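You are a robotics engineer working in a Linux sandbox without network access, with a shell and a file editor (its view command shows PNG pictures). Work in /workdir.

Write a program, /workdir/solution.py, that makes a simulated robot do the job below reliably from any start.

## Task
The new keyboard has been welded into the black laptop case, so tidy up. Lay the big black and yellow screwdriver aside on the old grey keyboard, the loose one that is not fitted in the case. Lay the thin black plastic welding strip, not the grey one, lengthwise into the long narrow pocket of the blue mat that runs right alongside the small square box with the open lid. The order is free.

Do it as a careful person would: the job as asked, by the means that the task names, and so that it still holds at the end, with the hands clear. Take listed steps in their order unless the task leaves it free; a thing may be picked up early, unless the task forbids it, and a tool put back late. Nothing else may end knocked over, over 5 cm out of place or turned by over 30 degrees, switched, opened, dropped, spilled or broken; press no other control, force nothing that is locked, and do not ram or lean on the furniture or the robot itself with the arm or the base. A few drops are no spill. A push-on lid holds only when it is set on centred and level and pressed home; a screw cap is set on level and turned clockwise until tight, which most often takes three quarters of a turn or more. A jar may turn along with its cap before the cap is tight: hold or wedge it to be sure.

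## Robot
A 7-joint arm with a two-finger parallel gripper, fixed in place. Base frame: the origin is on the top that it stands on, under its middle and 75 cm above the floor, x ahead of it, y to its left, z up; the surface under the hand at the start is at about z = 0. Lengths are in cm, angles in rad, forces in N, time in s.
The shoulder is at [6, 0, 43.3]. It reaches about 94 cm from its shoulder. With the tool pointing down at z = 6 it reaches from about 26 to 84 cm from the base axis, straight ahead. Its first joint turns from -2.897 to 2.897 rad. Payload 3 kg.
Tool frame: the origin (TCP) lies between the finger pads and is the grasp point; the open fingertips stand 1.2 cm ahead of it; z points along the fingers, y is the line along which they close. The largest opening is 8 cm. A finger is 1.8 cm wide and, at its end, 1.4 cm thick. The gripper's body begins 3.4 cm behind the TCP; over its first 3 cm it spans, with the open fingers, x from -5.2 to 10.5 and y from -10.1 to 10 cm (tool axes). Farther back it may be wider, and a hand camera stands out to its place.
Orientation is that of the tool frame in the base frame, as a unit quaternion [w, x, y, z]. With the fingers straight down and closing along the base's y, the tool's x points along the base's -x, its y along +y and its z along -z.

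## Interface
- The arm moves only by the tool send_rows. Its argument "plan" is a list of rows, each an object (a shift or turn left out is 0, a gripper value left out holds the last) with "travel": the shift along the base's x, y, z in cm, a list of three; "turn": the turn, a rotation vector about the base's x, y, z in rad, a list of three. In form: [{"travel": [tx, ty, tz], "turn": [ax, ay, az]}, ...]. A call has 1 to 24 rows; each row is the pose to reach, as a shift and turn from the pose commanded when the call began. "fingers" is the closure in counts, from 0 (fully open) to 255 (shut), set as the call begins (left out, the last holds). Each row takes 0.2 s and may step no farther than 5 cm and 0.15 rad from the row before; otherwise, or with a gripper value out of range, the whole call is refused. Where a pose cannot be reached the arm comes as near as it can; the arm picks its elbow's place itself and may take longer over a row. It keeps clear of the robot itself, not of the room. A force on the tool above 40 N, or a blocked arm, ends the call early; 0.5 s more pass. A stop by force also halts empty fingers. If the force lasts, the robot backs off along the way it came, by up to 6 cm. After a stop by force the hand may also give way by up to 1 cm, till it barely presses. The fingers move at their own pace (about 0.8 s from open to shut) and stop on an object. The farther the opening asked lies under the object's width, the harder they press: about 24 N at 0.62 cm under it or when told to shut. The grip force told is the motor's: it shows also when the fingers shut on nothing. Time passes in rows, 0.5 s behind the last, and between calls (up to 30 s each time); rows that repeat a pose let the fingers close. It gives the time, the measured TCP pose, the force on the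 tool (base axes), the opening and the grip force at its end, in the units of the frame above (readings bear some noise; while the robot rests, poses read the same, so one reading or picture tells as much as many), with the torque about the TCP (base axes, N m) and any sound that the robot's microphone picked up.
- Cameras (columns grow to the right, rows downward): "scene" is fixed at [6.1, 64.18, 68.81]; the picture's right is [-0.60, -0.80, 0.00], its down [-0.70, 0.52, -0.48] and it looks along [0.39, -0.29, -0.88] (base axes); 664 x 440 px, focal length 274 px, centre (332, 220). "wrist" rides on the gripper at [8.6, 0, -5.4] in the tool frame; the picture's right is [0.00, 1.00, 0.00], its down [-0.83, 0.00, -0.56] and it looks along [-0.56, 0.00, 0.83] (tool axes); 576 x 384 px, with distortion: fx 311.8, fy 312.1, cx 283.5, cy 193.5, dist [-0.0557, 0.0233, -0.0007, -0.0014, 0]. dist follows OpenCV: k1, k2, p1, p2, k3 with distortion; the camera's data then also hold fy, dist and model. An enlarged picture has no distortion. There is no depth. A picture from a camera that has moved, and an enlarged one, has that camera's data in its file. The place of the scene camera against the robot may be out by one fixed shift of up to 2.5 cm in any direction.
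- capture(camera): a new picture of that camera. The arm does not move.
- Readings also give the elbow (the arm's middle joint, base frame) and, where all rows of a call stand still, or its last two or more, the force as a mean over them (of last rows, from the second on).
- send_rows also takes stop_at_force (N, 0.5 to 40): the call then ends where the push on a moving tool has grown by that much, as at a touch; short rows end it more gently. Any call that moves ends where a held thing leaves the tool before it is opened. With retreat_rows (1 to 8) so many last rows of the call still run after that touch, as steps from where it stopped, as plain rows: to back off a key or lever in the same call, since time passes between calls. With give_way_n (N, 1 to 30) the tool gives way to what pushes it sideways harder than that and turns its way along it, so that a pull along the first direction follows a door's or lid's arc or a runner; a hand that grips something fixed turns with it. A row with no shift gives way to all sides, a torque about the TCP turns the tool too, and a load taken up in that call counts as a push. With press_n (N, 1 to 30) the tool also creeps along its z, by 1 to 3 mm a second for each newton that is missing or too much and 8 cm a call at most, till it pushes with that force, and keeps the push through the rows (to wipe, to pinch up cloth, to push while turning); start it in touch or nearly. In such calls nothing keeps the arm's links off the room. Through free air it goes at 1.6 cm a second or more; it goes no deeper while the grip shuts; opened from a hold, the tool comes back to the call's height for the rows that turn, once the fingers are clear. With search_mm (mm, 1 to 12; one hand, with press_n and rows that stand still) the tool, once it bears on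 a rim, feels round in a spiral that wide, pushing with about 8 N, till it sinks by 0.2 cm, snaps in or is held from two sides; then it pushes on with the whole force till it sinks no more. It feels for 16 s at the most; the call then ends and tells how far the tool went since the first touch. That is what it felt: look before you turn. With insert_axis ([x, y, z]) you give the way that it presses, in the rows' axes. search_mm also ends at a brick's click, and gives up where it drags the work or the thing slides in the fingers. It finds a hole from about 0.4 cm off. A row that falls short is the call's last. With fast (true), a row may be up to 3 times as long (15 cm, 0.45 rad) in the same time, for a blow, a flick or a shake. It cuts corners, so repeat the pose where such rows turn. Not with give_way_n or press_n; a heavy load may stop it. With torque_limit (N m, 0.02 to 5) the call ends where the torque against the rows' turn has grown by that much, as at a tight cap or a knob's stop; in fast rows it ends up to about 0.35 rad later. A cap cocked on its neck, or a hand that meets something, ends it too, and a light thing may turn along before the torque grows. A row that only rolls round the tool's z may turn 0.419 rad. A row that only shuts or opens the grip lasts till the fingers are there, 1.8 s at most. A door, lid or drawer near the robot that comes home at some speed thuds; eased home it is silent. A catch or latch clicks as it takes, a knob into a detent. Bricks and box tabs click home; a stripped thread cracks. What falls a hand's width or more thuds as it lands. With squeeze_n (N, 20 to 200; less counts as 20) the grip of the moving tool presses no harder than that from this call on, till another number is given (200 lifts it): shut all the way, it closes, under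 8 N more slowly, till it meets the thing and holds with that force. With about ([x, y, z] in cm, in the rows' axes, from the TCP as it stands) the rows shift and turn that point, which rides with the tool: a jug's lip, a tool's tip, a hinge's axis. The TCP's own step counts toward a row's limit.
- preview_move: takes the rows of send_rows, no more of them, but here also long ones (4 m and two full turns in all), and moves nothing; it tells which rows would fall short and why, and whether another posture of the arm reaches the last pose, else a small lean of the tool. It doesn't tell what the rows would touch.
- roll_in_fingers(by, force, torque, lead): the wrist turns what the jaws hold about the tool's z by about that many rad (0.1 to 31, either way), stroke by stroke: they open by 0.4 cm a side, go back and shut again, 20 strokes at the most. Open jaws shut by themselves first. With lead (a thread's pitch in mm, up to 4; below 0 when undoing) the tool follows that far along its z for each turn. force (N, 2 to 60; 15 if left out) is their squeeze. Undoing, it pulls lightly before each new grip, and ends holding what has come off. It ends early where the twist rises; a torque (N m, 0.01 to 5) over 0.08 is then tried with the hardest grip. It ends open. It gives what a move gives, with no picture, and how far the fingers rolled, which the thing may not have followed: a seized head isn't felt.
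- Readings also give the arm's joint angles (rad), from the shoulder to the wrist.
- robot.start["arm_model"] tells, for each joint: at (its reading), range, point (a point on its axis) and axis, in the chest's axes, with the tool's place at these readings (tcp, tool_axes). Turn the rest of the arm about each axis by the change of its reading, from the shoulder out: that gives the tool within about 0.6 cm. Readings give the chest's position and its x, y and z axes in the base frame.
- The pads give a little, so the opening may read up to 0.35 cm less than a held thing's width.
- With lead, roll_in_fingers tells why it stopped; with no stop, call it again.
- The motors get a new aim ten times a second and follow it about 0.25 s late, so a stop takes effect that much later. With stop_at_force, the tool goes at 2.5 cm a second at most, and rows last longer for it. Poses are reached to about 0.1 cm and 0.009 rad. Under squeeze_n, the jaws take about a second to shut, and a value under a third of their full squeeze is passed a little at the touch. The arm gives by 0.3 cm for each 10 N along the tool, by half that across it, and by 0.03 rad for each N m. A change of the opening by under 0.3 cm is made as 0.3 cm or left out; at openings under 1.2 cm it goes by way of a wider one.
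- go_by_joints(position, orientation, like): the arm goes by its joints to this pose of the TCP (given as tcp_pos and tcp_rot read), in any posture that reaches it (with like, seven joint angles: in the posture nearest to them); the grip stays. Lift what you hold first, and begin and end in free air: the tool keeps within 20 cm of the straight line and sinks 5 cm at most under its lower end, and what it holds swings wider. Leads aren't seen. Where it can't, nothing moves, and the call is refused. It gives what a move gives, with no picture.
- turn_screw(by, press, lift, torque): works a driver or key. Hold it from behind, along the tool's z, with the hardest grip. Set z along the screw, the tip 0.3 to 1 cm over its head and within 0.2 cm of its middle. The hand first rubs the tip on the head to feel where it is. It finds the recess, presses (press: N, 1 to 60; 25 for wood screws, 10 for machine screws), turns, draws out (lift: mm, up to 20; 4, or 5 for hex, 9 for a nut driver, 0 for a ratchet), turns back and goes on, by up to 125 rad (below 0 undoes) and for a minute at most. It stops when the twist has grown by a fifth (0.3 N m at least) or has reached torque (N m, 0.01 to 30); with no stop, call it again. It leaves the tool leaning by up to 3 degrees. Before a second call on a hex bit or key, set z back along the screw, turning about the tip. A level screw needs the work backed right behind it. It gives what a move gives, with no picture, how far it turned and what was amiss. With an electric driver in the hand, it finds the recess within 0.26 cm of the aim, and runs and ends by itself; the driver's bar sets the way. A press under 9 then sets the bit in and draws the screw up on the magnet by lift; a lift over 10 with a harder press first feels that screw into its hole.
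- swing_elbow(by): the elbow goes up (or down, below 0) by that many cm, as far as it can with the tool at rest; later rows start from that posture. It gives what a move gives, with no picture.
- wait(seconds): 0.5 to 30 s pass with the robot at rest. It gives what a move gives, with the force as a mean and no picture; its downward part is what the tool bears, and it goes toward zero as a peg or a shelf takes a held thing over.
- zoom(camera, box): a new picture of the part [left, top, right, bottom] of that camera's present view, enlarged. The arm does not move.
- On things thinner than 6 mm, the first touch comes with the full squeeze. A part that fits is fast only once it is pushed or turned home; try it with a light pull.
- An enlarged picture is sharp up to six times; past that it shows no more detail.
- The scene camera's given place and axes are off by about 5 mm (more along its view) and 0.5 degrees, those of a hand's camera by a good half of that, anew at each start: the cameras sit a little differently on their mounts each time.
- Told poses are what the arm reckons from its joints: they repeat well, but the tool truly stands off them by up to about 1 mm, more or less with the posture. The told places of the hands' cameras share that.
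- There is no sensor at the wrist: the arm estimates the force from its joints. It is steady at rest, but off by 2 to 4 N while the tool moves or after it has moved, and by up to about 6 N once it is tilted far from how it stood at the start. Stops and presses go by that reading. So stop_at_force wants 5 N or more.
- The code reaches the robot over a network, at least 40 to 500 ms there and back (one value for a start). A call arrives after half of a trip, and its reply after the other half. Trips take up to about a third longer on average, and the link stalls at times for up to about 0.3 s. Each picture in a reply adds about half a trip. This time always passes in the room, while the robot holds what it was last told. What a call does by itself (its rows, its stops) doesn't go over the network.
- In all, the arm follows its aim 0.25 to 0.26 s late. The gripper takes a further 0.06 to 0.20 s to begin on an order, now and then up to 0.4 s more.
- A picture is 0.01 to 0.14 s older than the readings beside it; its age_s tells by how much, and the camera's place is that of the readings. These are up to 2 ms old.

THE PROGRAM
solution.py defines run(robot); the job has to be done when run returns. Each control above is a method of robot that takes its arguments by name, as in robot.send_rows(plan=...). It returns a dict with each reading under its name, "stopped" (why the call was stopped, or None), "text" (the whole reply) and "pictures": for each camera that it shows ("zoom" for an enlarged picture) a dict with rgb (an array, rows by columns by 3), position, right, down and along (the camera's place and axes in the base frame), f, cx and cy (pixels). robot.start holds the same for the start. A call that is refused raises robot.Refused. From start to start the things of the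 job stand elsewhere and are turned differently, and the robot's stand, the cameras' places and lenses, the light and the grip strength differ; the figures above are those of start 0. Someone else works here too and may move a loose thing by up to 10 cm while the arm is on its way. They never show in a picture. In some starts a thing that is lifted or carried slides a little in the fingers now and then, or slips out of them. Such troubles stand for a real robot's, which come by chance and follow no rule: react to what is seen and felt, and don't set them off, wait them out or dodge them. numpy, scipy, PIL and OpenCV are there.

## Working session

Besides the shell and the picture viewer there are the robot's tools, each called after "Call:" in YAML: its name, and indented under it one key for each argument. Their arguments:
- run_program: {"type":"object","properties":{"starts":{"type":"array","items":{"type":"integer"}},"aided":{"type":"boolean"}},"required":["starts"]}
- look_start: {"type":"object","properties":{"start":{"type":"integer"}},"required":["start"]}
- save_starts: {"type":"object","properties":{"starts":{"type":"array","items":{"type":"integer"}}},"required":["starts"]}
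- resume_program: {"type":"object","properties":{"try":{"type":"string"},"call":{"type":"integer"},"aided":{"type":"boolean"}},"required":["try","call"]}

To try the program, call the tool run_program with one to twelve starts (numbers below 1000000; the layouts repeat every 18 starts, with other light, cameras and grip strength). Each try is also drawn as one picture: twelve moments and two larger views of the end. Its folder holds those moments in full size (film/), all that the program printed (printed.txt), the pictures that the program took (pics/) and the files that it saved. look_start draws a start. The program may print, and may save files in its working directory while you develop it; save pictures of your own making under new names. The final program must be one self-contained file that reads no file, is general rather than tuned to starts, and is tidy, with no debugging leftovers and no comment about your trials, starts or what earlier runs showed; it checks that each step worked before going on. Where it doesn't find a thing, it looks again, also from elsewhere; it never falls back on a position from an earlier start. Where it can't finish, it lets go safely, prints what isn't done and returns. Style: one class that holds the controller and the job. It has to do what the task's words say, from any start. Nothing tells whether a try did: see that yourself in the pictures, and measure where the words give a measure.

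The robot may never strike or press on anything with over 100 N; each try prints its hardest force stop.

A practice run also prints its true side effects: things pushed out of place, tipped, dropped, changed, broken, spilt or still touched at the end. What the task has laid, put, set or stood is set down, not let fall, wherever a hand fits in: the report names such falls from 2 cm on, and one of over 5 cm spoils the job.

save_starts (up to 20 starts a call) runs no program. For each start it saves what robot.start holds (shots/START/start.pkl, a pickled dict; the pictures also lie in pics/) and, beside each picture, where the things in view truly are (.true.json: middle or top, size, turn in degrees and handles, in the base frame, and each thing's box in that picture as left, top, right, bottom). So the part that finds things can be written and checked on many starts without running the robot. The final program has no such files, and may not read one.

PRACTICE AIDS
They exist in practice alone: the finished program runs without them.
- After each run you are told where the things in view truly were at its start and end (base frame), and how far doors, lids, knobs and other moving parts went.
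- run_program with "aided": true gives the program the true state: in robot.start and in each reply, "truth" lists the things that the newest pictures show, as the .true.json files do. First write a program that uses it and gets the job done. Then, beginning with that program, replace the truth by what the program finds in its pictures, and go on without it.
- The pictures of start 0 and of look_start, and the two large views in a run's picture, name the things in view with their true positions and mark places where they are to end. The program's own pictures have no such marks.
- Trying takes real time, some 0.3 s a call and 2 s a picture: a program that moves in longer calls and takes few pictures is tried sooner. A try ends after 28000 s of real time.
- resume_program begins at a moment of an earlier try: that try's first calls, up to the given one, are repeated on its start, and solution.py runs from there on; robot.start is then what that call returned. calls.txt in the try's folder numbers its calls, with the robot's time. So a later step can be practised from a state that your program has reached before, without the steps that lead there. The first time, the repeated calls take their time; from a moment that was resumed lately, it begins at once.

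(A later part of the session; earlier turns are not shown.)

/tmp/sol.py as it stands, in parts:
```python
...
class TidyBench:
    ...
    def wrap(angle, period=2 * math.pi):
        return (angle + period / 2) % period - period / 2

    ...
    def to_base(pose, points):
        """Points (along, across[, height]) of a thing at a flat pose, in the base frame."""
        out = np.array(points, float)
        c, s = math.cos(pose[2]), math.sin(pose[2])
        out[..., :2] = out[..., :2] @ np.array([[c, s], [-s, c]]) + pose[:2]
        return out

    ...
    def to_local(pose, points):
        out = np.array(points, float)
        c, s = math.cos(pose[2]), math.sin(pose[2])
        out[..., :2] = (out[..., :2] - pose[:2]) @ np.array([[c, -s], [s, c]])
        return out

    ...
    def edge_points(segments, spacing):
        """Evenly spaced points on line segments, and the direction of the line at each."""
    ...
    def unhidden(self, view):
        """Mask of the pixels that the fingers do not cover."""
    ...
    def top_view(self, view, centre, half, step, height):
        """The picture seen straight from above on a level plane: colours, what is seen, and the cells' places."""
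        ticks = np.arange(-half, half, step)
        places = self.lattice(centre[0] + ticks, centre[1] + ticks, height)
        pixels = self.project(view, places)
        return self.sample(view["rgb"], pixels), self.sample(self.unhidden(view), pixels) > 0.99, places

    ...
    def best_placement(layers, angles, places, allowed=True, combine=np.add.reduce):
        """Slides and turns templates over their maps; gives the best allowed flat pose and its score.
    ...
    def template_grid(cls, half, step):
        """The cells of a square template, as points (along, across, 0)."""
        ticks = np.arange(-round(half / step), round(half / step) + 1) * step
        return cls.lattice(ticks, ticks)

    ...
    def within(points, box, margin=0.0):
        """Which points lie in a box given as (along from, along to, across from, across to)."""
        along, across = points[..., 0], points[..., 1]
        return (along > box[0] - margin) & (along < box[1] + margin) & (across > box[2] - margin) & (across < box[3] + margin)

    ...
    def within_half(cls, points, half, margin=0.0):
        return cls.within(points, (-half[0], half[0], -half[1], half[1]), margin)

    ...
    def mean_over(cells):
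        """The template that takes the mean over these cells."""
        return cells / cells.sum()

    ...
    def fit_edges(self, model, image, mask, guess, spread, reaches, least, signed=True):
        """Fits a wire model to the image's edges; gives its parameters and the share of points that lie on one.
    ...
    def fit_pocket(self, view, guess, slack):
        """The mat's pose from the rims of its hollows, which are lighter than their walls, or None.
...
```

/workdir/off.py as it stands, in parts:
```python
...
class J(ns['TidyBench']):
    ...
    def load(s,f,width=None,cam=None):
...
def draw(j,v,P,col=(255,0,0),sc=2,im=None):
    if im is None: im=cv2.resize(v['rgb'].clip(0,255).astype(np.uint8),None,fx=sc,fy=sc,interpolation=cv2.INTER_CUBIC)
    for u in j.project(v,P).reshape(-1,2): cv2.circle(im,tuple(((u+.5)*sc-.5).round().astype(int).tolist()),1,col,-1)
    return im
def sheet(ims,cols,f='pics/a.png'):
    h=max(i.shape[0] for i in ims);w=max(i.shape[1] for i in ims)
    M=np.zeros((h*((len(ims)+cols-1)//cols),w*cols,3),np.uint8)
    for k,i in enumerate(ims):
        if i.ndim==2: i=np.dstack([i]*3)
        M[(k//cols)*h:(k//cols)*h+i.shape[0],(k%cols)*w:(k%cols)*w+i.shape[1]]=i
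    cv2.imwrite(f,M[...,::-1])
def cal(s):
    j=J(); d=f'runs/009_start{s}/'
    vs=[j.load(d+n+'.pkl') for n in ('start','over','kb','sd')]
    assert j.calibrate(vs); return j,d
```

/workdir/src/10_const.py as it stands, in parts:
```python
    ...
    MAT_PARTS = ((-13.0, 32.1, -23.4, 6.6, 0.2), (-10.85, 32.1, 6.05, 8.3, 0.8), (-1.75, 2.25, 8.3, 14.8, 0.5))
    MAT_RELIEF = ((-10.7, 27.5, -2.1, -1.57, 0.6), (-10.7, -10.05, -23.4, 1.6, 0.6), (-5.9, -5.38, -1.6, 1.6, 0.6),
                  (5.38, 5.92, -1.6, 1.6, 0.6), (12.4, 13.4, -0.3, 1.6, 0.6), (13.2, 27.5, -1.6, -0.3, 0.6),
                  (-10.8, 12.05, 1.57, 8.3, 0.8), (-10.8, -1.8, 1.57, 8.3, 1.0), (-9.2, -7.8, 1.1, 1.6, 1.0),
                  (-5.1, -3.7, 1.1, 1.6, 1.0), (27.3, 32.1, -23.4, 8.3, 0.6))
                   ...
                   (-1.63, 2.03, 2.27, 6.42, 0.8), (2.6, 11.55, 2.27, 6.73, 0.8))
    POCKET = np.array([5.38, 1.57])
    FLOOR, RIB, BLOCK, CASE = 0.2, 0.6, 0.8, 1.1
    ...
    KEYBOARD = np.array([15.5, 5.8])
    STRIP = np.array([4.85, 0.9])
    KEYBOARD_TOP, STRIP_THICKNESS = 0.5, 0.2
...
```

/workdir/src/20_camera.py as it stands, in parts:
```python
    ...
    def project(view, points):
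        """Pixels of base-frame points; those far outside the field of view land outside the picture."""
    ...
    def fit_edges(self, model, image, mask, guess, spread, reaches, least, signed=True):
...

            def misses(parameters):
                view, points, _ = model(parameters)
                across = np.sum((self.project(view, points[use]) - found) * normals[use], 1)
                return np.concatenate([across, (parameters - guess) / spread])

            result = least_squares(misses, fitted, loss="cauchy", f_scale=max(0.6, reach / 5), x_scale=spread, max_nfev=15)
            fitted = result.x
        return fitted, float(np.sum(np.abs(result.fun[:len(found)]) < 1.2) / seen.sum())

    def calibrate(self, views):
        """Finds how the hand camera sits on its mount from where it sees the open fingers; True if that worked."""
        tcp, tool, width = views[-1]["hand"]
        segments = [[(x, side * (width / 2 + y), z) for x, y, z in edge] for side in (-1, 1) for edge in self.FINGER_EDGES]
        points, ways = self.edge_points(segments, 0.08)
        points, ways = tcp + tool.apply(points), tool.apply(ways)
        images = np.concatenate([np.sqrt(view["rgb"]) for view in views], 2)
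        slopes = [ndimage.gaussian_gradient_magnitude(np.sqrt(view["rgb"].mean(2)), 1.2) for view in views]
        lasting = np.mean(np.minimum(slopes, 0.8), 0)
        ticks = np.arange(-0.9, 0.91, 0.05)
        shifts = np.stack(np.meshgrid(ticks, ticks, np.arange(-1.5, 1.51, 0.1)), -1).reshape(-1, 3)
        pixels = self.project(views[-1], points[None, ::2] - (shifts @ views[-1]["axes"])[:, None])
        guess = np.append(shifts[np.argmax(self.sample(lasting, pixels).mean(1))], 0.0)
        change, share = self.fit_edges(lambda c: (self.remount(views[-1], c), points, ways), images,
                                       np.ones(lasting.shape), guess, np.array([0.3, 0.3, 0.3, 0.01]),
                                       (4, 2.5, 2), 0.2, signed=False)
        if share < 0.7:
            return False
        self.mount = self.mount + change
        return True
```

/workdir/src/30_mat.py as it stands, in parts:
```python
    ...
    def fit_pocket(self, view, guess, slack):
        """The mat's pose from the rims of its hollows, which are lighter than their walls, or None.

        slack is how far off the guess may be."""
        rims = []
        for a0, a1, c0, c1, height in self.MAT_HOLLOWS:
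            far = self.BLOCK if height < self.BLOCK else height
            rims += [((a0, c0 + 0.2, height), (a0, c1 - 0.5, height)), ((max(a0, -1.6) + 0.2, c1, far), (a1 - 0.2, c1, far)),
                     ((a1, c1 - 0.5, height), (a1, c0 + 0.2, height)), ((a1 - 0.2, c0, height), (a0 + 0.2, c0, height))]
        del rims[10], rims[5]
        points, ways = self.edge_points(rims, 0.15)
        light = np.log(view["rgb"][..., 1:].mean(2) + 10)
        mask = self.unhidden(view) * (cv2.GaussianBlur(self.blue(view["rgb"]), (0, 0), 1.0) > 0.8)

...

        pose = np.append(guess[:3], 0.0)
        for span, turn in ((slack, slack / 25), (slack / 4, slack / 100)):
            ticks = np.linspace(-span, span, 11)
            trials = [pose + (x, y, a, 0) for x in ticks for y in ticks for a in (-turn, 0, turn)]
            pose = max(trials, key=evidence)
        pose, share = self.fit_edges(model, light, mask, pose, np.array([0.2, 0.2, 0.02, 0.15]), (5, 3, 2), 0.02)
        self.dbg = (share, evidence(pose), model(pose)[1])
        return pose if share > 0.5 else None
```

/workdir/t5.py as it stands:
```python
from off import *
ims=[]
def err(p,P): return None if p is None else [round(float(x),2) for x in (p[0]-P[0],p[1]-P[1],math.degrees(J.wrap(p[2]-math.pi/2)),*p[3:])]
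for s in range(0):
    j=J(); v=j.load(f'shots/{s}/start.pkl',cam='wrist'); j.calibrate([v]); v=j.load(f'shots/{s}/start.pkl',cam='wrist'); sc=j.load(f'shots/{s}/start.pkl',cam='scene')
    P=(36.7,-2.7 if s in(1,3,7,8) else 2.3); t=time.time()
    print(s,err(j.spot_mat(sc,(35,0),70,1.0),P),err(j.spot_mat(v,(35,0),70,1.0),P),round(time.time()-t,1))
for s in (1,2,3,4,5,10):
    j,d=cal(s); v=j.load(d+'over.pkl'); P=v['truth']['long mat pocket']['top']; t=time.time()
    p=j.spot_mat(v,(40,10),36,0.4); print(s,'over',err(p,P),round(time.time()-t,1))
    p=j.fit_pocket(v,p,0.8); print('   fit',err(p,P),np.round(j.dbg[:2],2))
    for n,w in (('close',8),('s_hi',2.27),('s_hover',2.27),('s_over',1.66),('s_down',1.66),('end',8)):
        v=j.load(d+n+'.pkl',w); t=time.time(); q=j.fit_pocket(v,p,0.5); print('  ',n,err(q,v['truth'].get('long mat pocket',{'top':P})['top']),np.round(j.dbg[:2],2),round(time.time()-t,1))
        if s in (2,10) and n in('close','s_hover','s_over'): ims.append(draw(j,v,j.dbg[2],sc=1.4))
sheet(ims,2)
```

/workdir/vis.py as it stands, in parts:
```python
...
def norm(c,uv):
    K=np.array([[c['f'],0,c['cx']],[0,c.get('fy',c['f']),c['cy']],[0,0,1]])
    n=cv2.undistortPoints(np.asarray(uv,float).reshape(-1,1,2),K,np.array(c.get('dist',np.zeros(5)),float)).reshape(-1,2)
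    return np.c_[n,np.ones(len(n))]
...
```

```bash
cd /workdir; python - <<'E'
p='/workdir/src/10_const.py'; s=open(p).read()
a=s.index('    MAT_HOLLOWS'); b=s.index('    POCKET =')
s=s[:a]+'''    # A rim runs from (along, across) to (along, across) at a height, with its hollow on the right.
    MAT_RIMS = ((5.2, -1.6, -5.2, -1.6, 0.6), (-5.42, -1.4, -5.42, 1.0, 0.6), (-1.4, 1.6, 5.2, 1.6, 0.83),
                (5.42, 1.0, 5.42, -1.4, 0.6), (-6.1, -1.6, -9.9, -1.6, 0.6), (-10.12, -1.4, -10.12, 1.0, 0.6),
                (-5.92, 1.0, -5.92, -1.4, 0.6), (12.0, -1.6, 6.1, -1.6, 0.6), (5.9, -1.4, 5.9, 1.0, 0.6),
                (6.1, 1.6, 12.0, 1.6, 0.83), (1.85, 2.23, -1.45, 2.23, 0.83), (-1.45, 6.46, 1.85, 6.46, 0.83),
                (2.05, 6.2, 2.05, 2.45, 0.83), (11.3, 2.23, 2.8, 2.23, 0.83), (2.56, 2.45, 2.56, 6.5, 0.83),
                (2.8, 6.76, 11.3, 6.76, 0.83), (11.5, 6.5, 11.5, 2.45, 0.83))
'''+s[b:]
s=s.replace('POCKET = np.array([5.38, 1.57])','POCKET = np.array([5.42, 1.6])')
s=s.replace('''    MAT_RELIEF = ((-10.7, 27.5, -2.1, -1.57, 0.6), (-10.7, -10.05, -23.4, 1.6, 0.6), (-5.9, -5.38, -1.6, 1.6, 0.6),
                  (5.38, 5.92, -1.6, 1.6, 0.6), (12.4, 13.4, -0.3, 1.6, 0.6), (13.2, 27.5, -1.6, -0.3, 0.6),
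                  (-10.8, 12.05, 1.57, 8.3, 0.8), (-10.8, -1.8, 1.57, 8.3, 1.0),''','''    MAT_RELIEF = ((-10.7, 27.5, -2.1, -1.6, 0.6), (-10.7, -10.1, -23.4, 1.6, 0.6), (-5.9, -5.42, -1.6, 1.6, 0.6),
                  (5.42, 5.9, -1.6, 1.6, 0.6), (12.4, 13.4, -0.3, 1.6, 0.6), (13.2, 27.5, -1.6, -0.3, 0.6),
                  (-10.8, 12.05, 1.6, 8.3, 0.8), (-10.8, -1.8, 1.6, 8.3, 1.0),''')
open(p,'w').write(s)
p='/workdir/src/30_mat.py'; s=open(p).read()
a=s.index('        rims = []'); b=s.index('        light =')
s=s[:a]+'''        points, ways = self.edge_points([((a0, c0, z), (a1, c1, z)) for a0, c0, a1, c1, z in self.MAT_RIMS], 0.15)
'''+s[b:]
open(p,'w').write(s)
E
python t5.py | grep -v "over \[-0.3"
```

```text
   fit [-0.23, 0.03, -0.06, 0.06] [ 1.   68.16]
   close [-0.12, 0.06, -0.04, -0.1] [ 1.   86.02] 0.2
   s_hi [-0.01, 0.21, -0.1, -0.01] [ 0.99 67.83] 0.2
   s_hover [-0.01, 0.24, -0.18, -0.0] [ 0.89 58.04] 0.2
   s_over [-0.06, 0.31, 0.07, -0.04] [ 0.95 31.18] 0.2
   s_down [-0.06, 0.33, 0.15, -0.08] [ 0.92 31.51] 0.2
   end [-0.12, 0.04, 0.01, -0.08] [ 1.   97.95] 0.2
   fit [0.08, 0.05, 0.03, 0.14] [ 1.   67.59]
   close [0.07, -0.03, -0.09, 0.01] [ 1.   86.87] 0.2
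   s_hi [0.19, -0.02, 0.01, -0.02] [ 1.   65.02] 0.2
   s_hover [0.22, 0.01, 0.04, 0.0] [ 0.94 51.63] 0.2
   s_over [0.22, 0.06, 0.08, -0.02] [ 0.94 35.29] 0.2
   s_down [0.21, 0.03, 0.13, -0.05] [ 0.99 30.77] 0.2
   end [0.03, -0.02, -0.06, -0.02] [ 1.   98.64] 0.2
   fit [-0.02, -0.02, -0.1, 0.21] [ 1.   75.88]
   close [0.02, 0.01, -0.16, 0.03] [ 1.   86.45] 0.2
   s_hi [-0.09, -0.08, -0.25, -0.0] [ 0.99 64.23] 0.2
   s_hover [-0.09, -0.06, -0.21, 0.02] [ 0.93 50.4 ] 0.2
   s_over [-0.04, -0.09, -0.08, -0.03] [ 0.96 38.02] 0.2
   s_down [-0.08, -0.04, -0.09, -0.05] [ 0.93 33.94] 0.2
   end [0.01, 0.01, -0.13, 0.02] [ 0.96 98.67] 0.2
   fit [-0.01, 0.01, -0.15, 0.18] [ 1.   71.97]
   close [0.02, -0.04, -0.2, 0.09] [ 1.   84.41] 0.2
   s_hi [0.14, -0.03, -0.11, 0.05] [ 0.98 68.01] 0.2
   s_hover [0.18, -0.04, -0.09, 0.1] [ 0.96 56.52] 0.2
   s_over [0.17, 0.01, -0.01, 0.08] [ 0.93 36.27] 0.2
   s_down [0.2, -0.0, 0.0, 0.07] [ 0.99 31.97] 0.2
   end [0.01, -0.05, -0.21, 0.06] [ 1.   97.23] 0.2
   fit [-0.09, 0.09, 0.11, 0.04] [ 0.98 69.88]
   close [-0.04, 0.0, -0.03, -0.14] [ 1.   84.44] 0.2
   s_hi [0.04, 0.09, 0.06, -0.03] [ 0.99 67.98] 0.2
   s_hover [0.06, 0.13, 0.04, 0.03] [ 0.89 58.19] 0.2
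   s_over [0.02, 0.21, 0.22, -0.04] [ 0.94 35.81] 0.2
   s_down [0.02, 0.22, 0.31, -0.04] [ 0.96 30.05] 0.2
   end None [ 0.38 22.36] 0.2
   fit [0.07, 0.03, -0.11, 0.11] [ 0.99 70.94]
   close [0.02, 0.03, -0.16, 0.01] [ 1.   86.73] 0.2
   s_hi [0.12, 0.08, -0.08, -0.04] [ 0.99 67.01] 0.2
   s_hover [0.12, 0.08, -0.05, -0.02] [ 0.94 51.6 ] 0.2
   s_over [0.14, 0.11, -0.02, -0.03] [ 0.95 34.23] 0.2
   s_down [0.13, 0.13, 0.02, -0.05] [ 0.98 30.35] 0.2
   end [0.01, 0.01, -0.14, -0.01] [ 1.   99.42] 0.2
```

```bash
cd /workdir; sed -i 's/return pose if share > 0.5 else None/return pose if share > 0.7 else None/' src/30_mat.py; cat > src/40_strip.py <<'E'
    # ------------------------------------------------------------------ the strip

    def spot_strip(self, view, centre, half):
        """The strip's pose, or None: a bar of its size that is much darker than all four of its sides."""
        step = 0.15
        rgb, seen, places = self.top_view(view, centre, half, step, self.BLOCK)
        if not seen.any():
            return None
        light = np.log(rgb.max(2) + 12)
        light[~seen] = np.median(light[seen])
        grid = self.template_grid(6, step)
        inner, (length, width) = self.mean_over(self.within_half(grid, self.STRIP, -0.1)), self.STRIP
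        borders = [self.within(grid * (1, side, 1), (-length, length, width + 0.1, width + 0.55)) for side in (-1, 1)]
        borders += [self.within(grid * (end, 1, 1), (length + 0.1, length + 0.55, -width, width)) for end in (-1, 1)]
        layers = [(light, self.mean_over(border) - inner) for border in borders]
        for _ in range(3):
            rough, contrast = self.best_placement(layers, np.radians(np.arange(0, 180, 4)), places, seen,
                                                  lambda s: (2 * np.minimum(s[0], s[1]) + (s[2] + s[3]) / 2) / 3)
            self.dbg2 = contrast
            if contrast < 0.2:
                break
            strip = self.fit_strip(view, np.append(rough, (self.BLOCK, 0.0)), 0.35)
            if strip is not None:
                return strip
            seen &= np.linalg.norm(places[..., :2] - rough[:2], axis=2) > 3
        return None

    def fit_strip(self, view, guess, slack):
        """The strip's pose (x, y, heading, height of its top, slope) from its outline, or None."""
        length, width = self.STRIP
        eye = self.to_local(guess, view["at"])
        outline = []
        for side in (-1, 1):
            low = -self.STRIP_THICKNESS * (side * eye[1] > width), -self.STRIP_THICKNESS * (side * eye[0] > length)
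            outline.append(self.edge_points([[(side * a, side * width, low[0]) for a in (0.3 - length, length - 0.3)]], 0.2))
            outline.append(self.edge_points([[(side * length, side * c, low[1]) for c in (width - 0.3, 0.3 - width)]], 0.07))
        points, ways = map(np.concatenate, zip(*outline))

        def model(pose):
            raised = points + np.outer(pose[3] + pose[4] * points[:, 0], (0, 0, 1))
            return view, self.to_base(pose, raised), self.to_base((0, 0, pose[2]), ways)

        red, _, blue = view["rgb"].transpose(2, 0, 1)
        scale = view["focal"][0] / np.linalg.norm(view["at"] - (*guess[:2], guess[3]))
        strip, share = self.fit_edges(model, np.sqrt(blue + np.maximum(blue - red, 0)), self.unhidden(view), guess,
                                      np.array([0.3, 0.3, 0.05, 0.2, 0.03]), (max(3, slack * scale), 4, 2.5), 0.25)
        self.dbg = (share, model(strip)[1])
        return strip if share > 0.7 else None

E
cat > t7.py <<'E'
from off import *
ims=[]
def err(p,T): return None if p is None else [round(float(x),2) for x in (p[0]-T['centre'][0],p[1]-T['centre'][1],math.degrees(J.wrap(p[2]-math.radians(T['yaw']),math.pi)),p[3]-T['centre'][2]-0.1,math.degrees(p[4]))]
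for s in (1,2,3,4,5,10):
    j,d=cal(s); 
    for n,w in (('start',8),('over',8),('close',8),('s_hi',2.27),('s_hover',2.27),('s_grip',1.66),('s_lift',1.66),('s_over',1.66),('s_down',1.66),('end',8)):
        v=j.load(d+n+'.pkl',w,cam='wrist' if n=='start' else None); T=v['truth'].get('black plastic strip'); t=time.time()
        if T is None: continue
        if n in('start','over','close','s_hi','end'): q=j.spot_strip(v,(40,8),18)
        else: q=j.fit_strip(v,np.array([T['centre'][0]+.1,T['centre'][1]-.1,math.radians(T['yaw']),T['centre'][2]+.1,0]),0.35)
        print(s,n,err(q,T),T['tilt'],round(j.dbg[0],2),round(j.dbg2,2),round(time.time()-t,1))
        if s in (2,10) and n in('close','s_hover','s_over'): ims.append(draw(j,v,j.dbg[1],sc=2)[200:,300:850])
sheet(ims,3)
E
python t7.py
```

```text
1 start None 0 0.21 0.4 1.3
1 over [-0.38, -0.12, -0.14, -0.82, -0.75] 0 0.94 0.92 0.4
1 close [-0.1, -0.15, 0.82, -0.91, 14.74] 0 0.91 0.97 0.5
1 s_hi [0.07, 0.4, -0.34, -0.55, 2.33] 0 0.92 1.0 0.4
1 s_hover [0.01, 0.28, -0.09, -0.26, 1.32] 0 0.89 1.0 0.0
1 s_grip [-0.01, 0.28, 0.09, -0.26, 1.07] 1 0.95 1.0 0.0
1 s_lift [-0.12, 0.05, -0.04, -0.14, 2.23] 1 0.76 1.0 0.0
1 s_over [-0.01, -0.05, 0.04, -0.03, 0.26] 0 0.84 1.0 0.0
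1 s_down [0.02, -0.43, -0.18, 0.36, -1.74] 1 0.95 1.0 0.0
1 end [-0.05, 0.11, -0.53, -0.45, -19.12] 0 0.84 0.93 0.4
2 start [0.03, -0.04, 1.87, -0.11, 1.93] 0 0.97 0.95 0.4
2 over [-0.29, -0.06, 2.12, -1.78, -13.34] 0 0.94 0.92 0.4
2 close [0.09, -0.16, 0.12, -0.69, 9.66] 0 0.9 1.02 0.4
2 s_hi [0.23, 0.14, -0.39, -0.56, 2.73] 0 0.93 1.09 0.4
2 s_hover [0.21, -0.02, -0.09, -0.24, 1.76] 0 0.84 1.09 0.0
2 s_grip [0.2, -0.0, 0.26, -0.17, 1.72] 1 0.89 1.09 0.0
2 s_lift [0.26, 0.15, 0.19, -0.26, -0.08] 1 0.82 1.09 0.0
2 s_over [0.24, -0.07, -0.56, -0.13, 1.98] 1 0.71 1.09 0.0
2 s_down [0.17, 0.06, 0.05, -0.21, 1.79] 1 0.92 1.09 0.0
2 end [0.05, 0.06, -1.01, -0.78, -10.75] 0 1.0 1.02 0.4
3 start None 0 0.34 0.24 1.2
3 over [-0.49, -0.11, 2.92, -2.24, -18.12] 0 0.98 0.93 0.4
3 close [0.04, -0.13, 0.29, -0.77, 12.22] 0 0.9 0.98 0.4
3 s_hi [-0.01, 0.08, -0.61, -0.53, 2.47] 0 0.94 1.02 0.4
3 s_hover [-0.02, 0.13, -0.55, -0.27, 0.83] 0 0.92 1.02 0.0
3 s_grip [-0.08, 0.17, 0.14, -0.24, 0.75] 0 0.91 1.02 0.0
3 s_lift [-0.05, 0.08, 0.02, -0.27, 0.82] 0 0.99 1.02 0.0
3 s_over [0.03, -0.49, 0.09, 0.45, -4.31] 0 0.92 1.02 0.0
3 s_down [0.06, -0.55, 0.36, 0.56, -4.81] 0 0.79 1.02 0.0
3 end [0.07, 0.07, -0.6, -0.82, -11.9] 0 1.0 0.94 0.4
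4 start [-0.66, 4.88, 10.32, -13.3, -3.55] 0 0.76 0.36 0.4
4 over [-0.11, -0.02, -0.26, -0.59, -0.36] 0 0.9 0.89 0.4
4 close [0.08, -0.09, 0.46, -0.69, 11.92] 0 0.89 1.04 0.4
4 s_hi [0.23, 0.3, -0.41, -0.51, 2.32] 0 0.94 1.1 0.4
4 s_hover [0.19, 0.06, -0.18, -0.15, 1.64] 0 0.86 1.1 0.0
4 s_grip [0.14, 0.0, 0.05, -0.18, 1.37] 2 0.92 1.1 0.0
4 s_lift [0.24, 0.22, -0.23, -0.17, 0.49] 2 0.96 1.1 0.0
4 s_over [0.25, -0.28, -0.12, 0.4, -2.99] 2 0.97 1.1 0.0
4 s_down [0.13, -0.01, 0.41, -0.18, 1.44] 2 0.88 1.1 0.0
4 end [0.05, 0.03, -0.6, -1.0, -15.44] 0 0.94 1.02 0.4
5 start [7.86, -13.64, -74.0, 1.58, 0.29] 0 0.77 0.52 0.4
5 over [-0.63, 0.09, 3.92, -3.1, -23.69] 0 0.89 0.91 0.4
5 close [0.03, 0.08, -0.08, -0.39, 0.13] 0 0.8 1.09 0.4
5 s_hi [0.09, 0.37, -0.33, -0.74, 4.07] 0 0.89 1.1 0.4
5 s_hover [0.04, 0.39, -0.33, -0.34, 1.28] 0 0.84 1.1 0.0
5 s_grip None 0 0.55 1.1 0.0
5 s_lift None 0 0.62 1.1 0.0
5 s_over None 0 0.65 1.1 0.0
5 s_down None 0 0.0 1.1 0.0
5 end [-0.03, -0.02, 0.91, -0.09, -3.17] 3 0.79 0.66 0.4
10 start None 0 0.5 0.36 1.2
10 over [-0.06, 0.02, -0.23, -0.57, -0.46] 0 0.96 0.91 0.4
10 close [0.06, 0.03, 0.31, -0.72, 9.41] 0 0.89 1.02 0.4
10 s_hi [0.17, 0.36, -0.52, -0.52, 1.99] 0 0.94 1.12 0.4
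10 s_hover [0.11, 0.18, -0.35, -0.24, 1.57] 0 0.92 1.12 0.0
10 s_grip [0.14, 0.1, -0.6, -0.16, 1.38] 0 0.91 1.12 0.0
10 s_lift [0.12, 0.31, -0.47, -0.23, 1.01] 0 0.96 1.12 0.0
10 s_over [0.11, -0.03, -0.48, -0.18, 2.24] 0 0.82 1.12 0.0
10 s_down [0.13, 0.16, -0.67, -0.19, 1.41] 0 0.92 1.12 0.0
10 end [0.09, 0.16, -1.08, -0.73, -11.46] 0 1.0 1.04 0.4
```

View /workdir/pics/a.png

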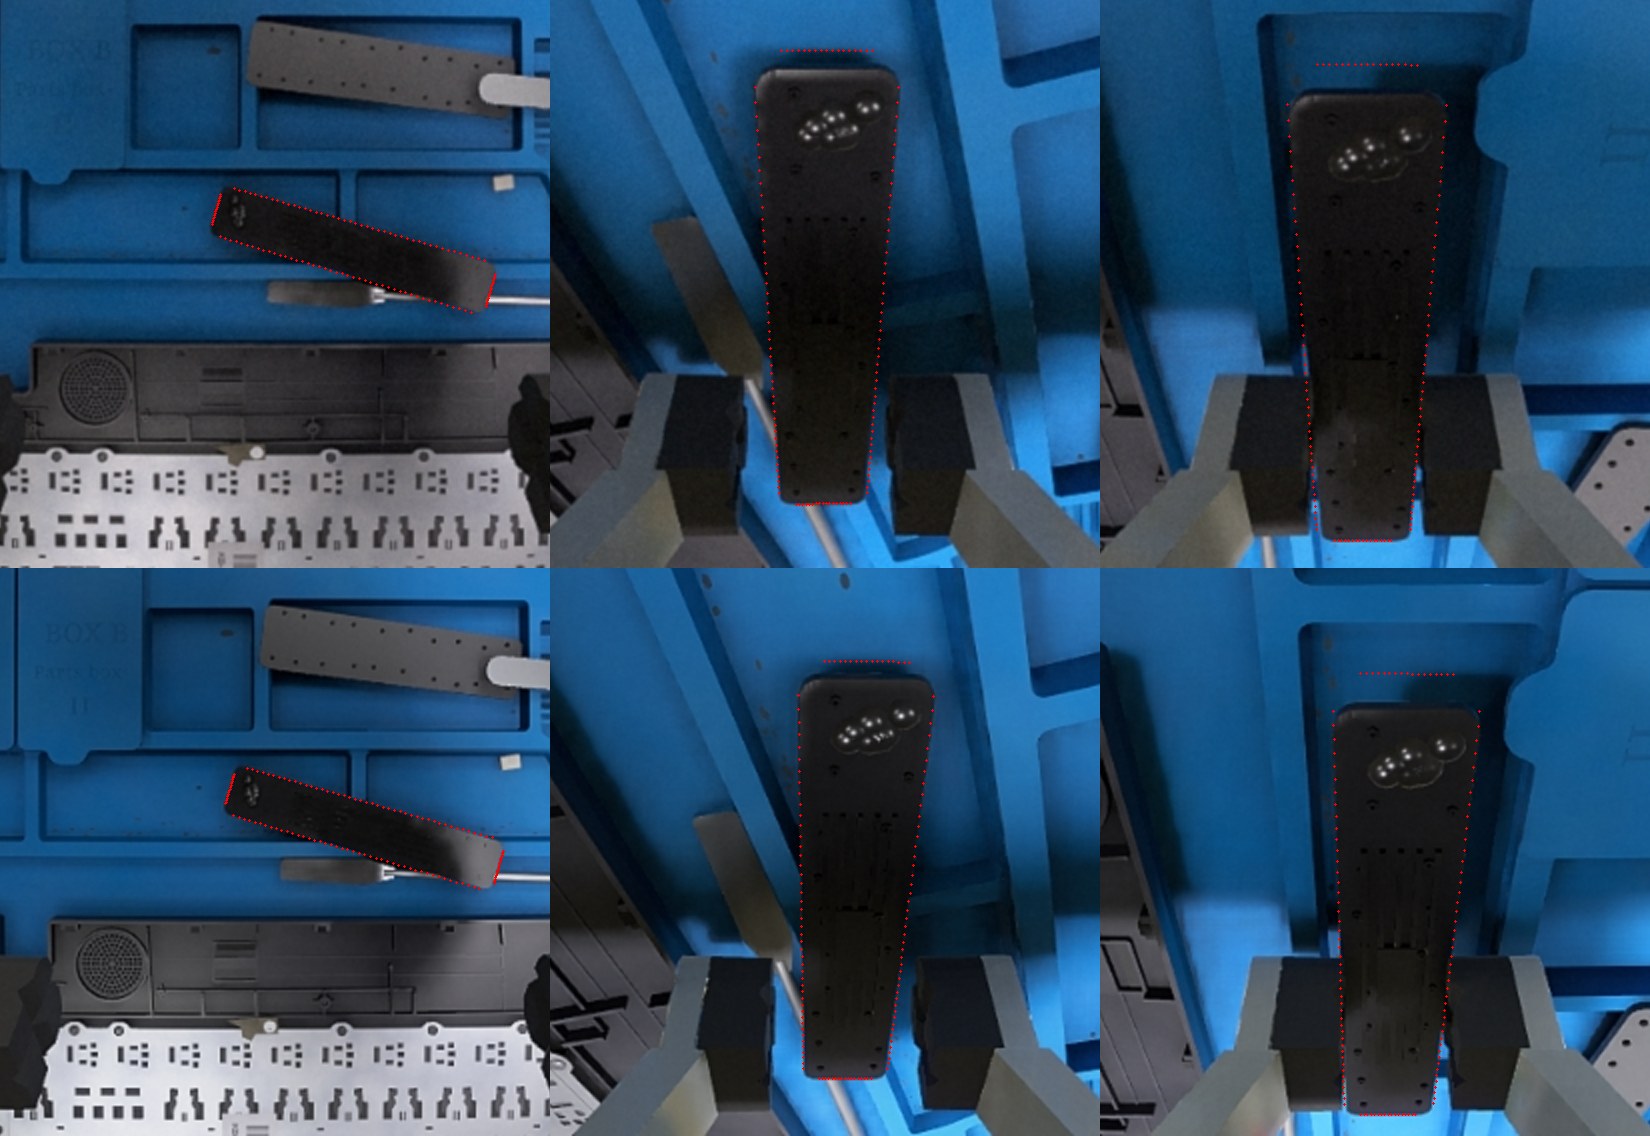

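```bash
cd /workdir; python - <<'E'
p='/workdir/src/20_camera.py'; s=open(p).read()
a=s.index('            def misses(parameters):'); b=s.index('    def calibrate')
s=s[:a]+'''            def misses(parameters):
                view, points, _ = model(parameters)
                return np.sum((self.project(view, points[use]) - found) * normals[use], 1)

            def cost(parameters, soft=max(0.6, reach / 3), weight=math.sqrt(100 / use.sum())):
                return np.append(weight * soft * np.arctan(misses(parameters) / soft), (parameters - guess) / spread)

            fitted = least_squares(cost, fitted, x_scale=spread, max_nfev=15).x
        hits = np.zeros(len(use), bool)
        hits[use] = np.abs(misses(fitted)) < 1.2
        return fitted, hits[seen].mean()

'''+s[b:]
open(p,'w').write(s)
E
cat > t8.py <<'E'
from off import *
for s in (1,2,3,4,10):
    j,d=cal(s); 
    for n,w in (('close',8),('s_hi',2.27),('s_hover',2.27),('end',8)):
        v=j.load(d+n+'.pkl',w); T=v['truth'].get('black plastic strip'); P=v['truth']['long mat pocket']['top']
        m=j.fit_pocket(v,np.array([P[0],P[1],math.pi/2]),0.5)
        z=(0.4 if n=='end' else 0.8)+m[3]
        g=np.array([T['centre'][0]+m[0]-P[0],T['centre'][1]+m[1]-P[1],math.radians(T['yaw']),4.8,0.86,0.86])
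        eye=j.to_local(g,v['at'])
        def model(q):
            L,W0,W1=q[3:]; o=[]
            for side in (-1,1):
                low=-0.2*(side*eye[1]>.86),-0.2*(side*eye[0]>4.8)
                a=np.linspace(-4.4,4.4,45); o.append((np.stack([side*a,side*(W0+(W1-W0)*(side*a/9.6+.5)),a*0+z+low[0]],1),np.tile([side,0,0],(45,1))))
                a=np.linspace(.55,-.55,16); o.append((np.stack([side*L+0*a,side*a,a*0+z+low[1]],1),np.tile([0,-side,0],(16,1))))
            p,wv=map(np.concatenate,zip(*o)); return v,j.to_base(q,p),j.to_base((0,0,q[2]),wv)
        r,_,b=v['rgb'].transpose(2,0,1)
        out=[]
        for im,le in ((np.sqrt(b+np.maximum(b-r,0)),.25),(b+np.maximum(b-r,0),3)):
            q,sh=j.fit_edges(model,im,j.unhidden(v),g,np.array([.5,.5,.1,.3,.3,.3]),(6,4,2.5),le); out+=[(q-[g[0],g[1],g[2],0,0,0]).round(2),round(sh,2)]
        print(s,n,T['yaw'],*out)
E
python t8.py
```

```text
1 close 74.0 [-0.   -0.03 -0.    4.83  0.83  0.89] 0.88 [-0.01 -0.04 -0.    4.84  0.85  0.91] 0.87
1 s_hi 74.0 [-0.01 -0.06 -0.01  4.77  0.86  0.85] 0.93 [-0.01 -0.07 -0.01  4.79  0.87  0.87] 0.92
1 s_hover 74.0 [-0.01 -0.08 -0.01  4.71  0.86  0.85] 0.91 [-0.03 -0.17 -0.01  4.81  0.87  0.86] 0.9
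1 end 90.0 [0.01 0.   0.   4.8  0.84 0.86] 1.0 [0.   0.01 0.   4.82 0.86 0.88] 1.0
2 close 74.0 [ 0.   -0.04 -0.01  4.82  0.84  0.88] 0.89 [ 0.   -0.04 -0.01  4.84  0.86  0.9 ] 0.86
2 s_hi 74.0 [-0.02 -0.09 -0.    4.79  0.86  0.85] 0.93 [-0.02 -0.08 -0.    4.8   0.88  0.86] 0.93
2 s_hover 74.0 [-0.02 -0.09 -0.    4.74  0.86  0.85] 0.96 [-0.02 -0.08 -0.    4.76  0.87  0.86] 0.92
2 end 90.0 [-0.02 -0.02 -0.01  4.81  0.85  0.86] 1.0 [-0.03 -0.02 -0.01  4.83  0.87  0.87] 1.0
3 close 74.0 [ 0.   -0.01 -0.    4.83  0.82  0.9 ] 0.89 [ 0.   -0.02 -0.01  4.85  0.85  0.91] 0.88
3 s_hi 74.0 [ 0.01 -0.07 -0.01  4.78  0.86  0.85] 0.93 [ 0.01 -0.07 -0.01  4.79  0.87  0.87] 0.91
3 s_hover 74.0 [ 0.01 -0.07 -0.01  4.73  0.87  0.85] 0.92 [ 0.01 -0.07 -0.01  4.75  0.88  0.86] 0.9
3 end 90.0 [ 0.02 -0.05  0.    4.81  0.84  0.85] 1.0 [ 0.02 -0.05  0.    4.83  0.86  0.87] 1.0
4 close 74.0 [ 0.02  0.08 -0.01  4.83  0.83  0.88] 0.88 [ 0.02  0.07 -0.01  4.85  0.85  0.9 ] 0.87
4 s_hi 74.0 [-0.    0.03 -0.01  4.77  0.86  0.84] 0.94 [-0.    0.04 -0.01  4.79  0.88  0.86] 0.93
4 s_hover 74.0 [-0.04 -0.09 -0.01  4.84  0.86  0.85] 0.93 [-0.04 -0.09 -0.01  4.86  0.87  0.86] 0.9
4 end 90.0 [-0.05 -0.05  0.    4.8   0.83  0.83] 1.0 [-0.05 -0.05  0.    4.83  0.86  0.86] 1.0
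10 close 74.0 [ 0.    0.06 -0.    4.83  0.84  0.89] 0.86 [ 0.    0.06 -0.01  4.85  0.86  0.91] 0.87
10 s_hi 74.0 [-0.    0.03 -0.01  4.78  0.87  0.86] 0.95 [-0.01  0.03 -0.01  4.79  0.87  0.87] 0.95
10 s_hover 74.0 [-0.01  0.03 -0.01  4.75  0.87  0.85] 0.93 [-0.04 -0.07 -0.01  4.87  0.87  0.87] 0.92
10 end 90.0 [ 0.03  0.02 -0.    4.81  0.85  0.85] 1.0 [ 0.02  0.02 -0.    4.83  0.87  0.87] 1.0
```

```bash
cd /workdir; python - <<'E'
p='/workdir/src/40_strip.py'; s=open(p).read()
a=s.index('    def fit_strip')
s=s[:a]+'''    def fit_strip(self, view, guess, slack):
        """The strip's pose (x, y, heading, height, slope) from its rounded outline, or None."""
        bevel = self.STRIP_THICKNESS / 2
        length, width = self.STRIP - bevel
        sides = self.edge_points([[(s * a, s * width, 0) for a in (0.3 - length, length - 0.3)] for s in (-1, 1)], 0.2)
        ends = self.edge_points([[(s * length, s * c, 0) for c in (width - 0.2, 0.2 - width)] for s in (-1, 1)], 0.06)
        points, ways = map(np.concatenate, zip(sides, ends))
        outward = np.cross(self.to_local(guess, view["at"]) - points - (0, 0, guess[3]), ways)
        points += bevel * outward / np.linalg.norm(outward, axis=1, keepdims=True)

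        def model(pose):
            raised = points + np.outer(pose[3] + pose[4] * points[:, 0], (0, 0, 1))
            return view, self.to_base(pose, raised), self.to_base((0, 0, pose[2]), ways)

        red, _, blue = view["rgb"].transpose(2, 0, 1)
        image = 8 * np.maximum(blue - red, 0) / (blue + red + 30) + 0.5 * np.sqrt(blue)
        scale = view["focal"][0] / np.linalg.norm(view["at"] - (*guess[:2], guess[3]))
        strip, share = self.fit_edges(model, image, self.unhidden(view), guess, np.array([0.3, 0.3, 0.05, 0.1, 0.015]),
                                      (max(3, slack * scale), 4, 2.5), 0.15)
        self.dbg = (share, model(strip)[1])
        return strip if share > 0.7 else None

'''
s=s.replace('np.append(rough, (self.BLOCK, 0.0))','np.append(rough, (self.RIB, 0.0))')
open(p,'w').write(s)
E
sed -i 's/STRIP = np.array(\[4.85, 0.9\])/STRIP = np.array([4.81, 0.85])/' src/10_const.py
cat > t7.py <<'E'
from off import *
ims=[]
def err(p,T,o): return None if p is None else [round(float(x),2) for x in (p[0]-T['centre'][0]-o[0],p[1]-T['centre'][1]-o[1],math.degrees(J.wrap(p[2]-math.radians(T['yaw']),math.pi)),p[3]-T['centre'][2],math.degrees(p[4]))]
for s in (1,2,3,4,5,10):
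    j,d=cal(s); P=j.load(d+'over.pkl')['truth']['long mat pocket']['top']
    for n,w in (('over',8),('close',8),('s_hi',2.27),('s_hover',2.27),('s_grip',1.66),('s_lift',1.66),('s_over',1.66),('s_down',1.66),('end',8)):
        v=j.load(d+n+'.pkl',w,cam='wrist' if n=='start' else None); T=v['truth'].get('black plastic strip'); t=time.time()
        if T is None or (s==5 and n in('s_grip','s_lift','s_over','s_down','end')): continue
        m=j.fit_pocket(v,np.array([P[0],P[1],math.pi/2]),0.5); o=m[:2]-P[:2] if m is not None else np.array([np.nan]*2)
        if n in('start','over','close','s_hi','end'): q=j.spot_strip(v,(40,8),18)
        else: q=j.fit_strip(v,np.array([T['centre'][0]+.1,T['centre'][1]-.1,math.radians(T['yaw']),T['centre'][2],0]),0.5)
        print(s,n,err(q,T,o),T['tilt'],round(j.dbg[0],2),round(j.dbg2,2),round(time.time()-t,1))
        if s in (2,10) and n in('close','s_hover','s_over'): ims.append(draw(j,v,j.dbg[1],sc=2)[200:,300:850])
sheet(ims,3)
E
python t7.py
```

```text
1 over [-0.04, -0.08, -0.32, -0.18, 0.41] 0 0.98 0.97 0.6
1 close [-0.01, -0.04, -0.13, -0.01, 0.47] 0 0.88 1.01 0.6
1 s_hi [0.0, -0.05, -0.38, 0.0, -0.29] 0 0.93 1.04 0.5
1 s_hover [-0.02, -0.12, -0.39, 0.1, -1.3] 0 0.95 1.04 0.2
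1 s_grip [-0.05, -0.13, -0.06, 0.08, -1.5] 1 0.93 1.04 0.2
1 s_lift [-0.05, -0.07, -0.2, 0.15, -1.37] 1 0.99 1.04 0.2
1 s_over [0.02, -0.29, -0.14, 0.22, -1.6] 0 0.99 1.04 0.2
1 s_down [0.05, -0.5, -0.21, 0.71, -2.03] 1 0.98 1.04 0.2
1 end [-0.0, -0.01, 0.02, 0.09, 0.95] 0 1.0 0.97 0.6
2 over [-0.07, -0.08, -0.33, -0.14, 0.2] 0 0.95 0.97 0.6
2 close [0.0, -0.03, -0.28, 0.03, 0.61] 0 0.89 1.06 0.6
2 s_hi [-0.01, -0.07, -0.29, -0.0, -0.19] 0 0.95 1.15 0.6
2 s_hover [-0.03, -0.13, -0.18, 0.11, -1.08] 0 0.96 1.15 0.2
2 s_grip [-0.04, -0.1, 0.37, 0.14, -0.81] 1 0.95 1.15 0.2
2 s_lift [-0.02, -0.11, 0.36, 0.16, -0.93] 1 1.0 1.15 0.2
2 s_over [0.0, -0.12, -0.4, 0.17, -1.07] 1 0.92 1.15 0.2
2 s_down [-0.04, -0.15, -0.23, 0.15, -1.0] 1 0.99 1.15 0.2
2 end [-0.02, -0.04, -0.24, 0.08, 0.64] 0 1.0 1.07 0.6
3 over [-0.06, -0.06, -0.44, -0.15, 0.2] 0 0.99 0.98 0.6
3 close [0.0, -0.02, -0.16, 0.04, 0.68] 0 0.88 1.03 0.6
3 s_hi [0.02, -0.05, -0.57, 0.0, -0.21] 0 0.94 1.06 0.6
3 s_hover [-0.01, -0.12, -0.47, 0.14, -1.14] 0 0.95 1.06 0.2
3 s_grip [-0.08, -0.07, 0.22, 0.14, -1.21] 0 0.84 1.06 0.2
3 s_lift [-0.07, -0.16, 0.18, 0.1, -1.16] 0 0.97 1.06 0.2
3 s_over [-0.08, -0.11, -0.08, -0.0, -0.23] 0 0.71 1.06 0.2
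3 s_down [-0.0, -0.24, 0.19, 0.18, -1.3] 0 0.96 1.06 0.2
3 end [0.02, -0.07, 0.02, 0.1, 0.52] 0 1.0 1.0 0.6
4 over [-0.01, 0.03, -0.44, -0.14, 0.17] 0 0.95 0.95 0.6
4 close [0.03, 0.08, -0.44, 0.08, 0.83] 0 0.88 1.08 0.6
4 s_hi [0.01, 0.07, -0.38, 0.01, 0.02] 0 0.96 1.15 0.6
4 s_hover [-0.02, -0.03, -0.34, 0.18, -0.95] 0 0.95 1.15 0.2
4 s_grip [-0.07, -0.04, 0.21, 0.15, -1.35] 2 0.92 1.15 0.2
4 s_lift [-0.05, -0.05, 0.09, 0.19, -1.41] 2 0.97 1.15 0.2
4 s_over [-0.01, -0.24, 0.07, 0.32, -1.81] 2 0.96 1.15 0.2
4 s_down [-0.07, -0.19, 0.1, 0.19, -1.46] 2 0.92 1.15 0.2
4 end [-0.05, -0.06, 0.31, 0.11, 0.3] 0 1.0 1.09 0.6
5 over [-0.03, 0.02, -0.48, -0.2, 0.53] 0 0.9 0.97 0.6
5 close [0.02, 0.07, -0.19, -0.13, 0.01] 0 0.83 1.15 0.5
5 s_hi [-0.01, 0.08, -0.23, -0.1, -0.22] 0 0.92 1.16 0.6
5 s_hover [-0.11, -0.3, -0.02, 0.13, -0.47] 0 0.81 1.16 0.2
10 over [-0.06, 0.04, -0.35, -0.14, 0.12] 0 0.98 0.96 0.6
10 close [0.0, 0.07, -0.26, 0.03, 0.7] 0 0.89 1.06 0.6
10 s_hi [0.0, 0.04, -0.39, -0.01, -0.44] 0 0.97 1.17 0.6
10 s_hover [-0.03, -0.05, -0.23, 0.11, -1.06] 0 0.97 1.17 0.2
10 s_grip [-0.01, -0.08, -0.22, 0.13, -0.97] 0 0.95 1.17 0.2
10 s_lift [-0.06, -0.09, -0.27, 0.14, -0.91] 0 0.97 1.17 0.2
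10 s_over [-0.01, -0.15, -0.25, 0.16, -1.3] 0 0.99 1.17 0.2
10 s_down [-0.01, -0.19, 0.0, 0.18, -1.14] 0 0.96 1.17 0.2
10 end [0.03, 0.01, -0.18, 0.06, 0.52] 0 1.0 1.09 0.6
```

```bash
cd /workdir; python - <<'E'
p='/workdir/src/40_strip.py'; s=open(p).read()
s=s.replace('''            raised = points + np.outer(pose[3] + pose[4] * points[:, 0], (0, 0, 1))
''','''            raised = points * (1, pose[5], 1) + np.outer(pose[3] + pose[4] * points[:, 0], (0, 0, 1))
''')
s=s.replace('''        strip, share = self.fit_edges(model, image, self.unhidden(view), guess, np.array([0.3, 0.3, 0.05, 0.1, 0.015]),
                                      (max(3, slack * scale), 4, 2.5), 0.15)
        self.dbg = (share, model(strip)[1])
        return strip if share > 0.7 else None
''','''        strip, share = self.fit_edges(model, image, self.unhidden(view), np.append(guess, 1.0),
                                      np.array([0.3, 0.3, 0.05, self.ZS, self.SS, 0.02]), (max(3, slack * scale), 4, 2.5), 0.15)
        self.dbg = (share, model(strip)[1], strip[5])
        return strip[:5] if share > 0.7 else None
''')
open(p,'w').write(s)
E
sed -i 's/round(j.dbg2,2)/round(j.dbg[2],3)/; s/^ims=\[\]/ims=[]; J.ZS=float(sys.argv[1]); J.SS=float(sys.argv[2])/' t7.py; python t7.py 0.03 0.01 | grep -v "over \[.*0 0.9.* 0.6$"
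```

```text
1 close [-0.0, -0.03, -0.17, -0.08, 0.44] 0 0.9 1.008 0.6
1 s_hi [0.02, -0.01, -0.38, -0.09, 0.27] 0 0.94 1.015 0.6
1 s_hover [-0.0, -0.04, -0.34, 0.0, -0.6] 0 0.95 1.022 0.2
1 s_grip [-0.02, -0.06, -0.03, -0.0, -0.9] 1 0.93 1.02 0.2
1 s_lift [-0.01, 0.05, -0.14, 0.01, -0.38] 1 0.99 1.031 0.2
1 s_over [0.04, -0.15, -0.12, 0.01, -0.93] 0 0.99 1.045 0.2
1 s_down [0.1, -0.12, -0.23, 0.05, -1.27] 1 0.99 1.127 0.2
1 end [-0.02, -0.03, -0.06, 0.29, 0.24] 0 0.85 0.997 0.6
2 close [0.01, -0.03, -0.29, -0.07, 0.61] 0 0.89 1.011 0.6
2 s_hi [-0.0, -0.04, -0.32, -0.09, 0.33] 0 0.97 1.012 0.6
2 s_hover [-0.02, -0.06, -0.21, 0.01, -0.33] 0 0.98 1.021 0.2
2 s_grip [-0.02, -0.0, 0.37, 0.02, 0.11] 1 0.97 1.029 0.2
2 s_lift [0.01, -0.01, 0.3, 0.02, 0.09] 1 0.97 1.031 0.2
2 s_over [0.02, -0.01, -0.59, 0.02, 0.02] 1 0.93 1.038 0.2
2 s_down [-0.04, -0.04, -0.24, 0.02, 0.02] 1 1.0 1.031 0.2
2 end [-0.04, -0.05, -0.27, 0.28, 0.31] 0 0.85 0.982 0.6
3 close [0.01, -0.02, -0.24, -0.07, 0.58] 0 0.85 1.008 0.6
3 s_hi [0.03, -0.02, -0.59, -0.09, 0.33] 0 0.94 1.013 0.6
3 s_hover [0.01, -0.04, -0.51, 0.01, -0.25] 0 0.96 1.023 0.2
3 s_grip [-0.06, 0.02, 0.2, 0.01, -0.26] 0 0.85 1.029 0.2
3 s_lift [-0.05, -0.09, 0.2, 0.01, -0.42] 0 0.99 1.023 0.2
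3 s_over [0.08, -0.17, 0.02, 0.07, -0.87] 0 0.93 1.169 0.2
3 s_down [-0.0, -0.12, 0.18, 0.02, -0.12] 0 0.96 1.035 0.2
3 end [0.01, -0.06, 0.08, 0.27, 0.48] 0 1.0 0.984 0.6
4 close [0.04, 0.07, -0.42, -0.08, 0.43] 0 0.78 1.011 0.6
4 s_hi [0.03, 0.11, -0.39, -0.08, 0.54] 0 0.96 1.013 0.5
4 s_hover [0.02, 0.1, -0.34, 0.02, 0.13] 0 0.95 1.033 0.2
4 s_grip [-0.03, 0.08, 0.22, 0.01, -0.43] 2 0.92 1.031 0.2
4 s_lift [-0.0, 0.1, 0.01, 0.02, -0.24] 2 1.0 1.037 0.2
4 s_over [0.01, 0.01, -0.08, 0.04, 0.07] 2 0.96 1.064 0.2
4 s_down [-0.06, -0.03, 0.07, 0.01, -0.27] 2 0.93 1.04 0.2
4 end [-0.06, -0.04, 0.32, 0.27, 0.5] 0 1.0 0.971 0.6
5 close [0.01, 0.08, -0.22, -0.1, -0.05] 0 0.88 0.992 0.6
5 s_hi [-0.01, 0.08, -0.21, -0.1, -0.19] 0 0.93 0.999 0.6
5 s_hover [-0.09, -0.16, -0.07, 0.01, 0.05] 0 0.84 1.023 0.2
10 close [0.02, 0.08, -0.33, -0.08, 0.66] 0 0.9 1.011 0.6
10 s_hi [0.01, 0.08, -0.42, -0.09, 0.08] 0 0.97 1.013 0.6
10 s_hover [-0.01, 0.03, -0.29, 0.01, -0.38] 0 0.97 1.02 0.2
10 s_grip [0.02, 0.03, -0.35, 0.01, -0.15] 0 0.95 1.027 0.2
10 s_lift [-0.04, 0.02, -0.38, 0.02, -0.09] 0 0.97 1.026 0.2
10 s_over [-0.01, -0.02, -0.46, 0.02, -0.29] 0 1.0 1.033 0.2
10 s_down [-0.01, -0.05, -0.23, 0.02, -0.14] 0 0.95 1.036 0.2
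10 end [0.01, 0.08, -0.22, 0.28, 0.21] 0 0.85 0.981 0.6
```

```bash
cd /workdir; cat > t9.py <<'E'
from off import *
J.ZS=.03;J.SS=.01
ims=[]
for s,n in ((1,'s_down'),(3,'s_over'),(4,'s_over')):
    j,d=cal(s); v=j.load(d+n+'.pkl',1.66); T=v['truth'].get('black plastic strip')
    q=j.fit_strip(v,np.array([T['centre'][0]+.1,T['centre'][1]-.1,math.radians(T['yaw']),T['centre'][2],0]),0.5)
    ims.append(draw(j,{**v,'rgb':np.sqrt(v['rgb']/255)*255},j.dbg[1],sc=2.4)[250:,500:900])
    red,_,blue=v['rgb'].transpose(2,0,1)
    for im in (8*np.maximum(blue-red,0)/(blue+red+30)+.5*np.sqrt(blue),8*np.maximum(blue-red,0)/(blue+red+8)+.25*np.sqrt(blue)):
        ims.append(cv2.resize((im*20).clip(0,255).astype(np.uint8),None,fx=2.4,fy=2.4)[250:,500:900])
sheet(ims[:6],3)
E
python t9.py
```

```text
(no output)
```

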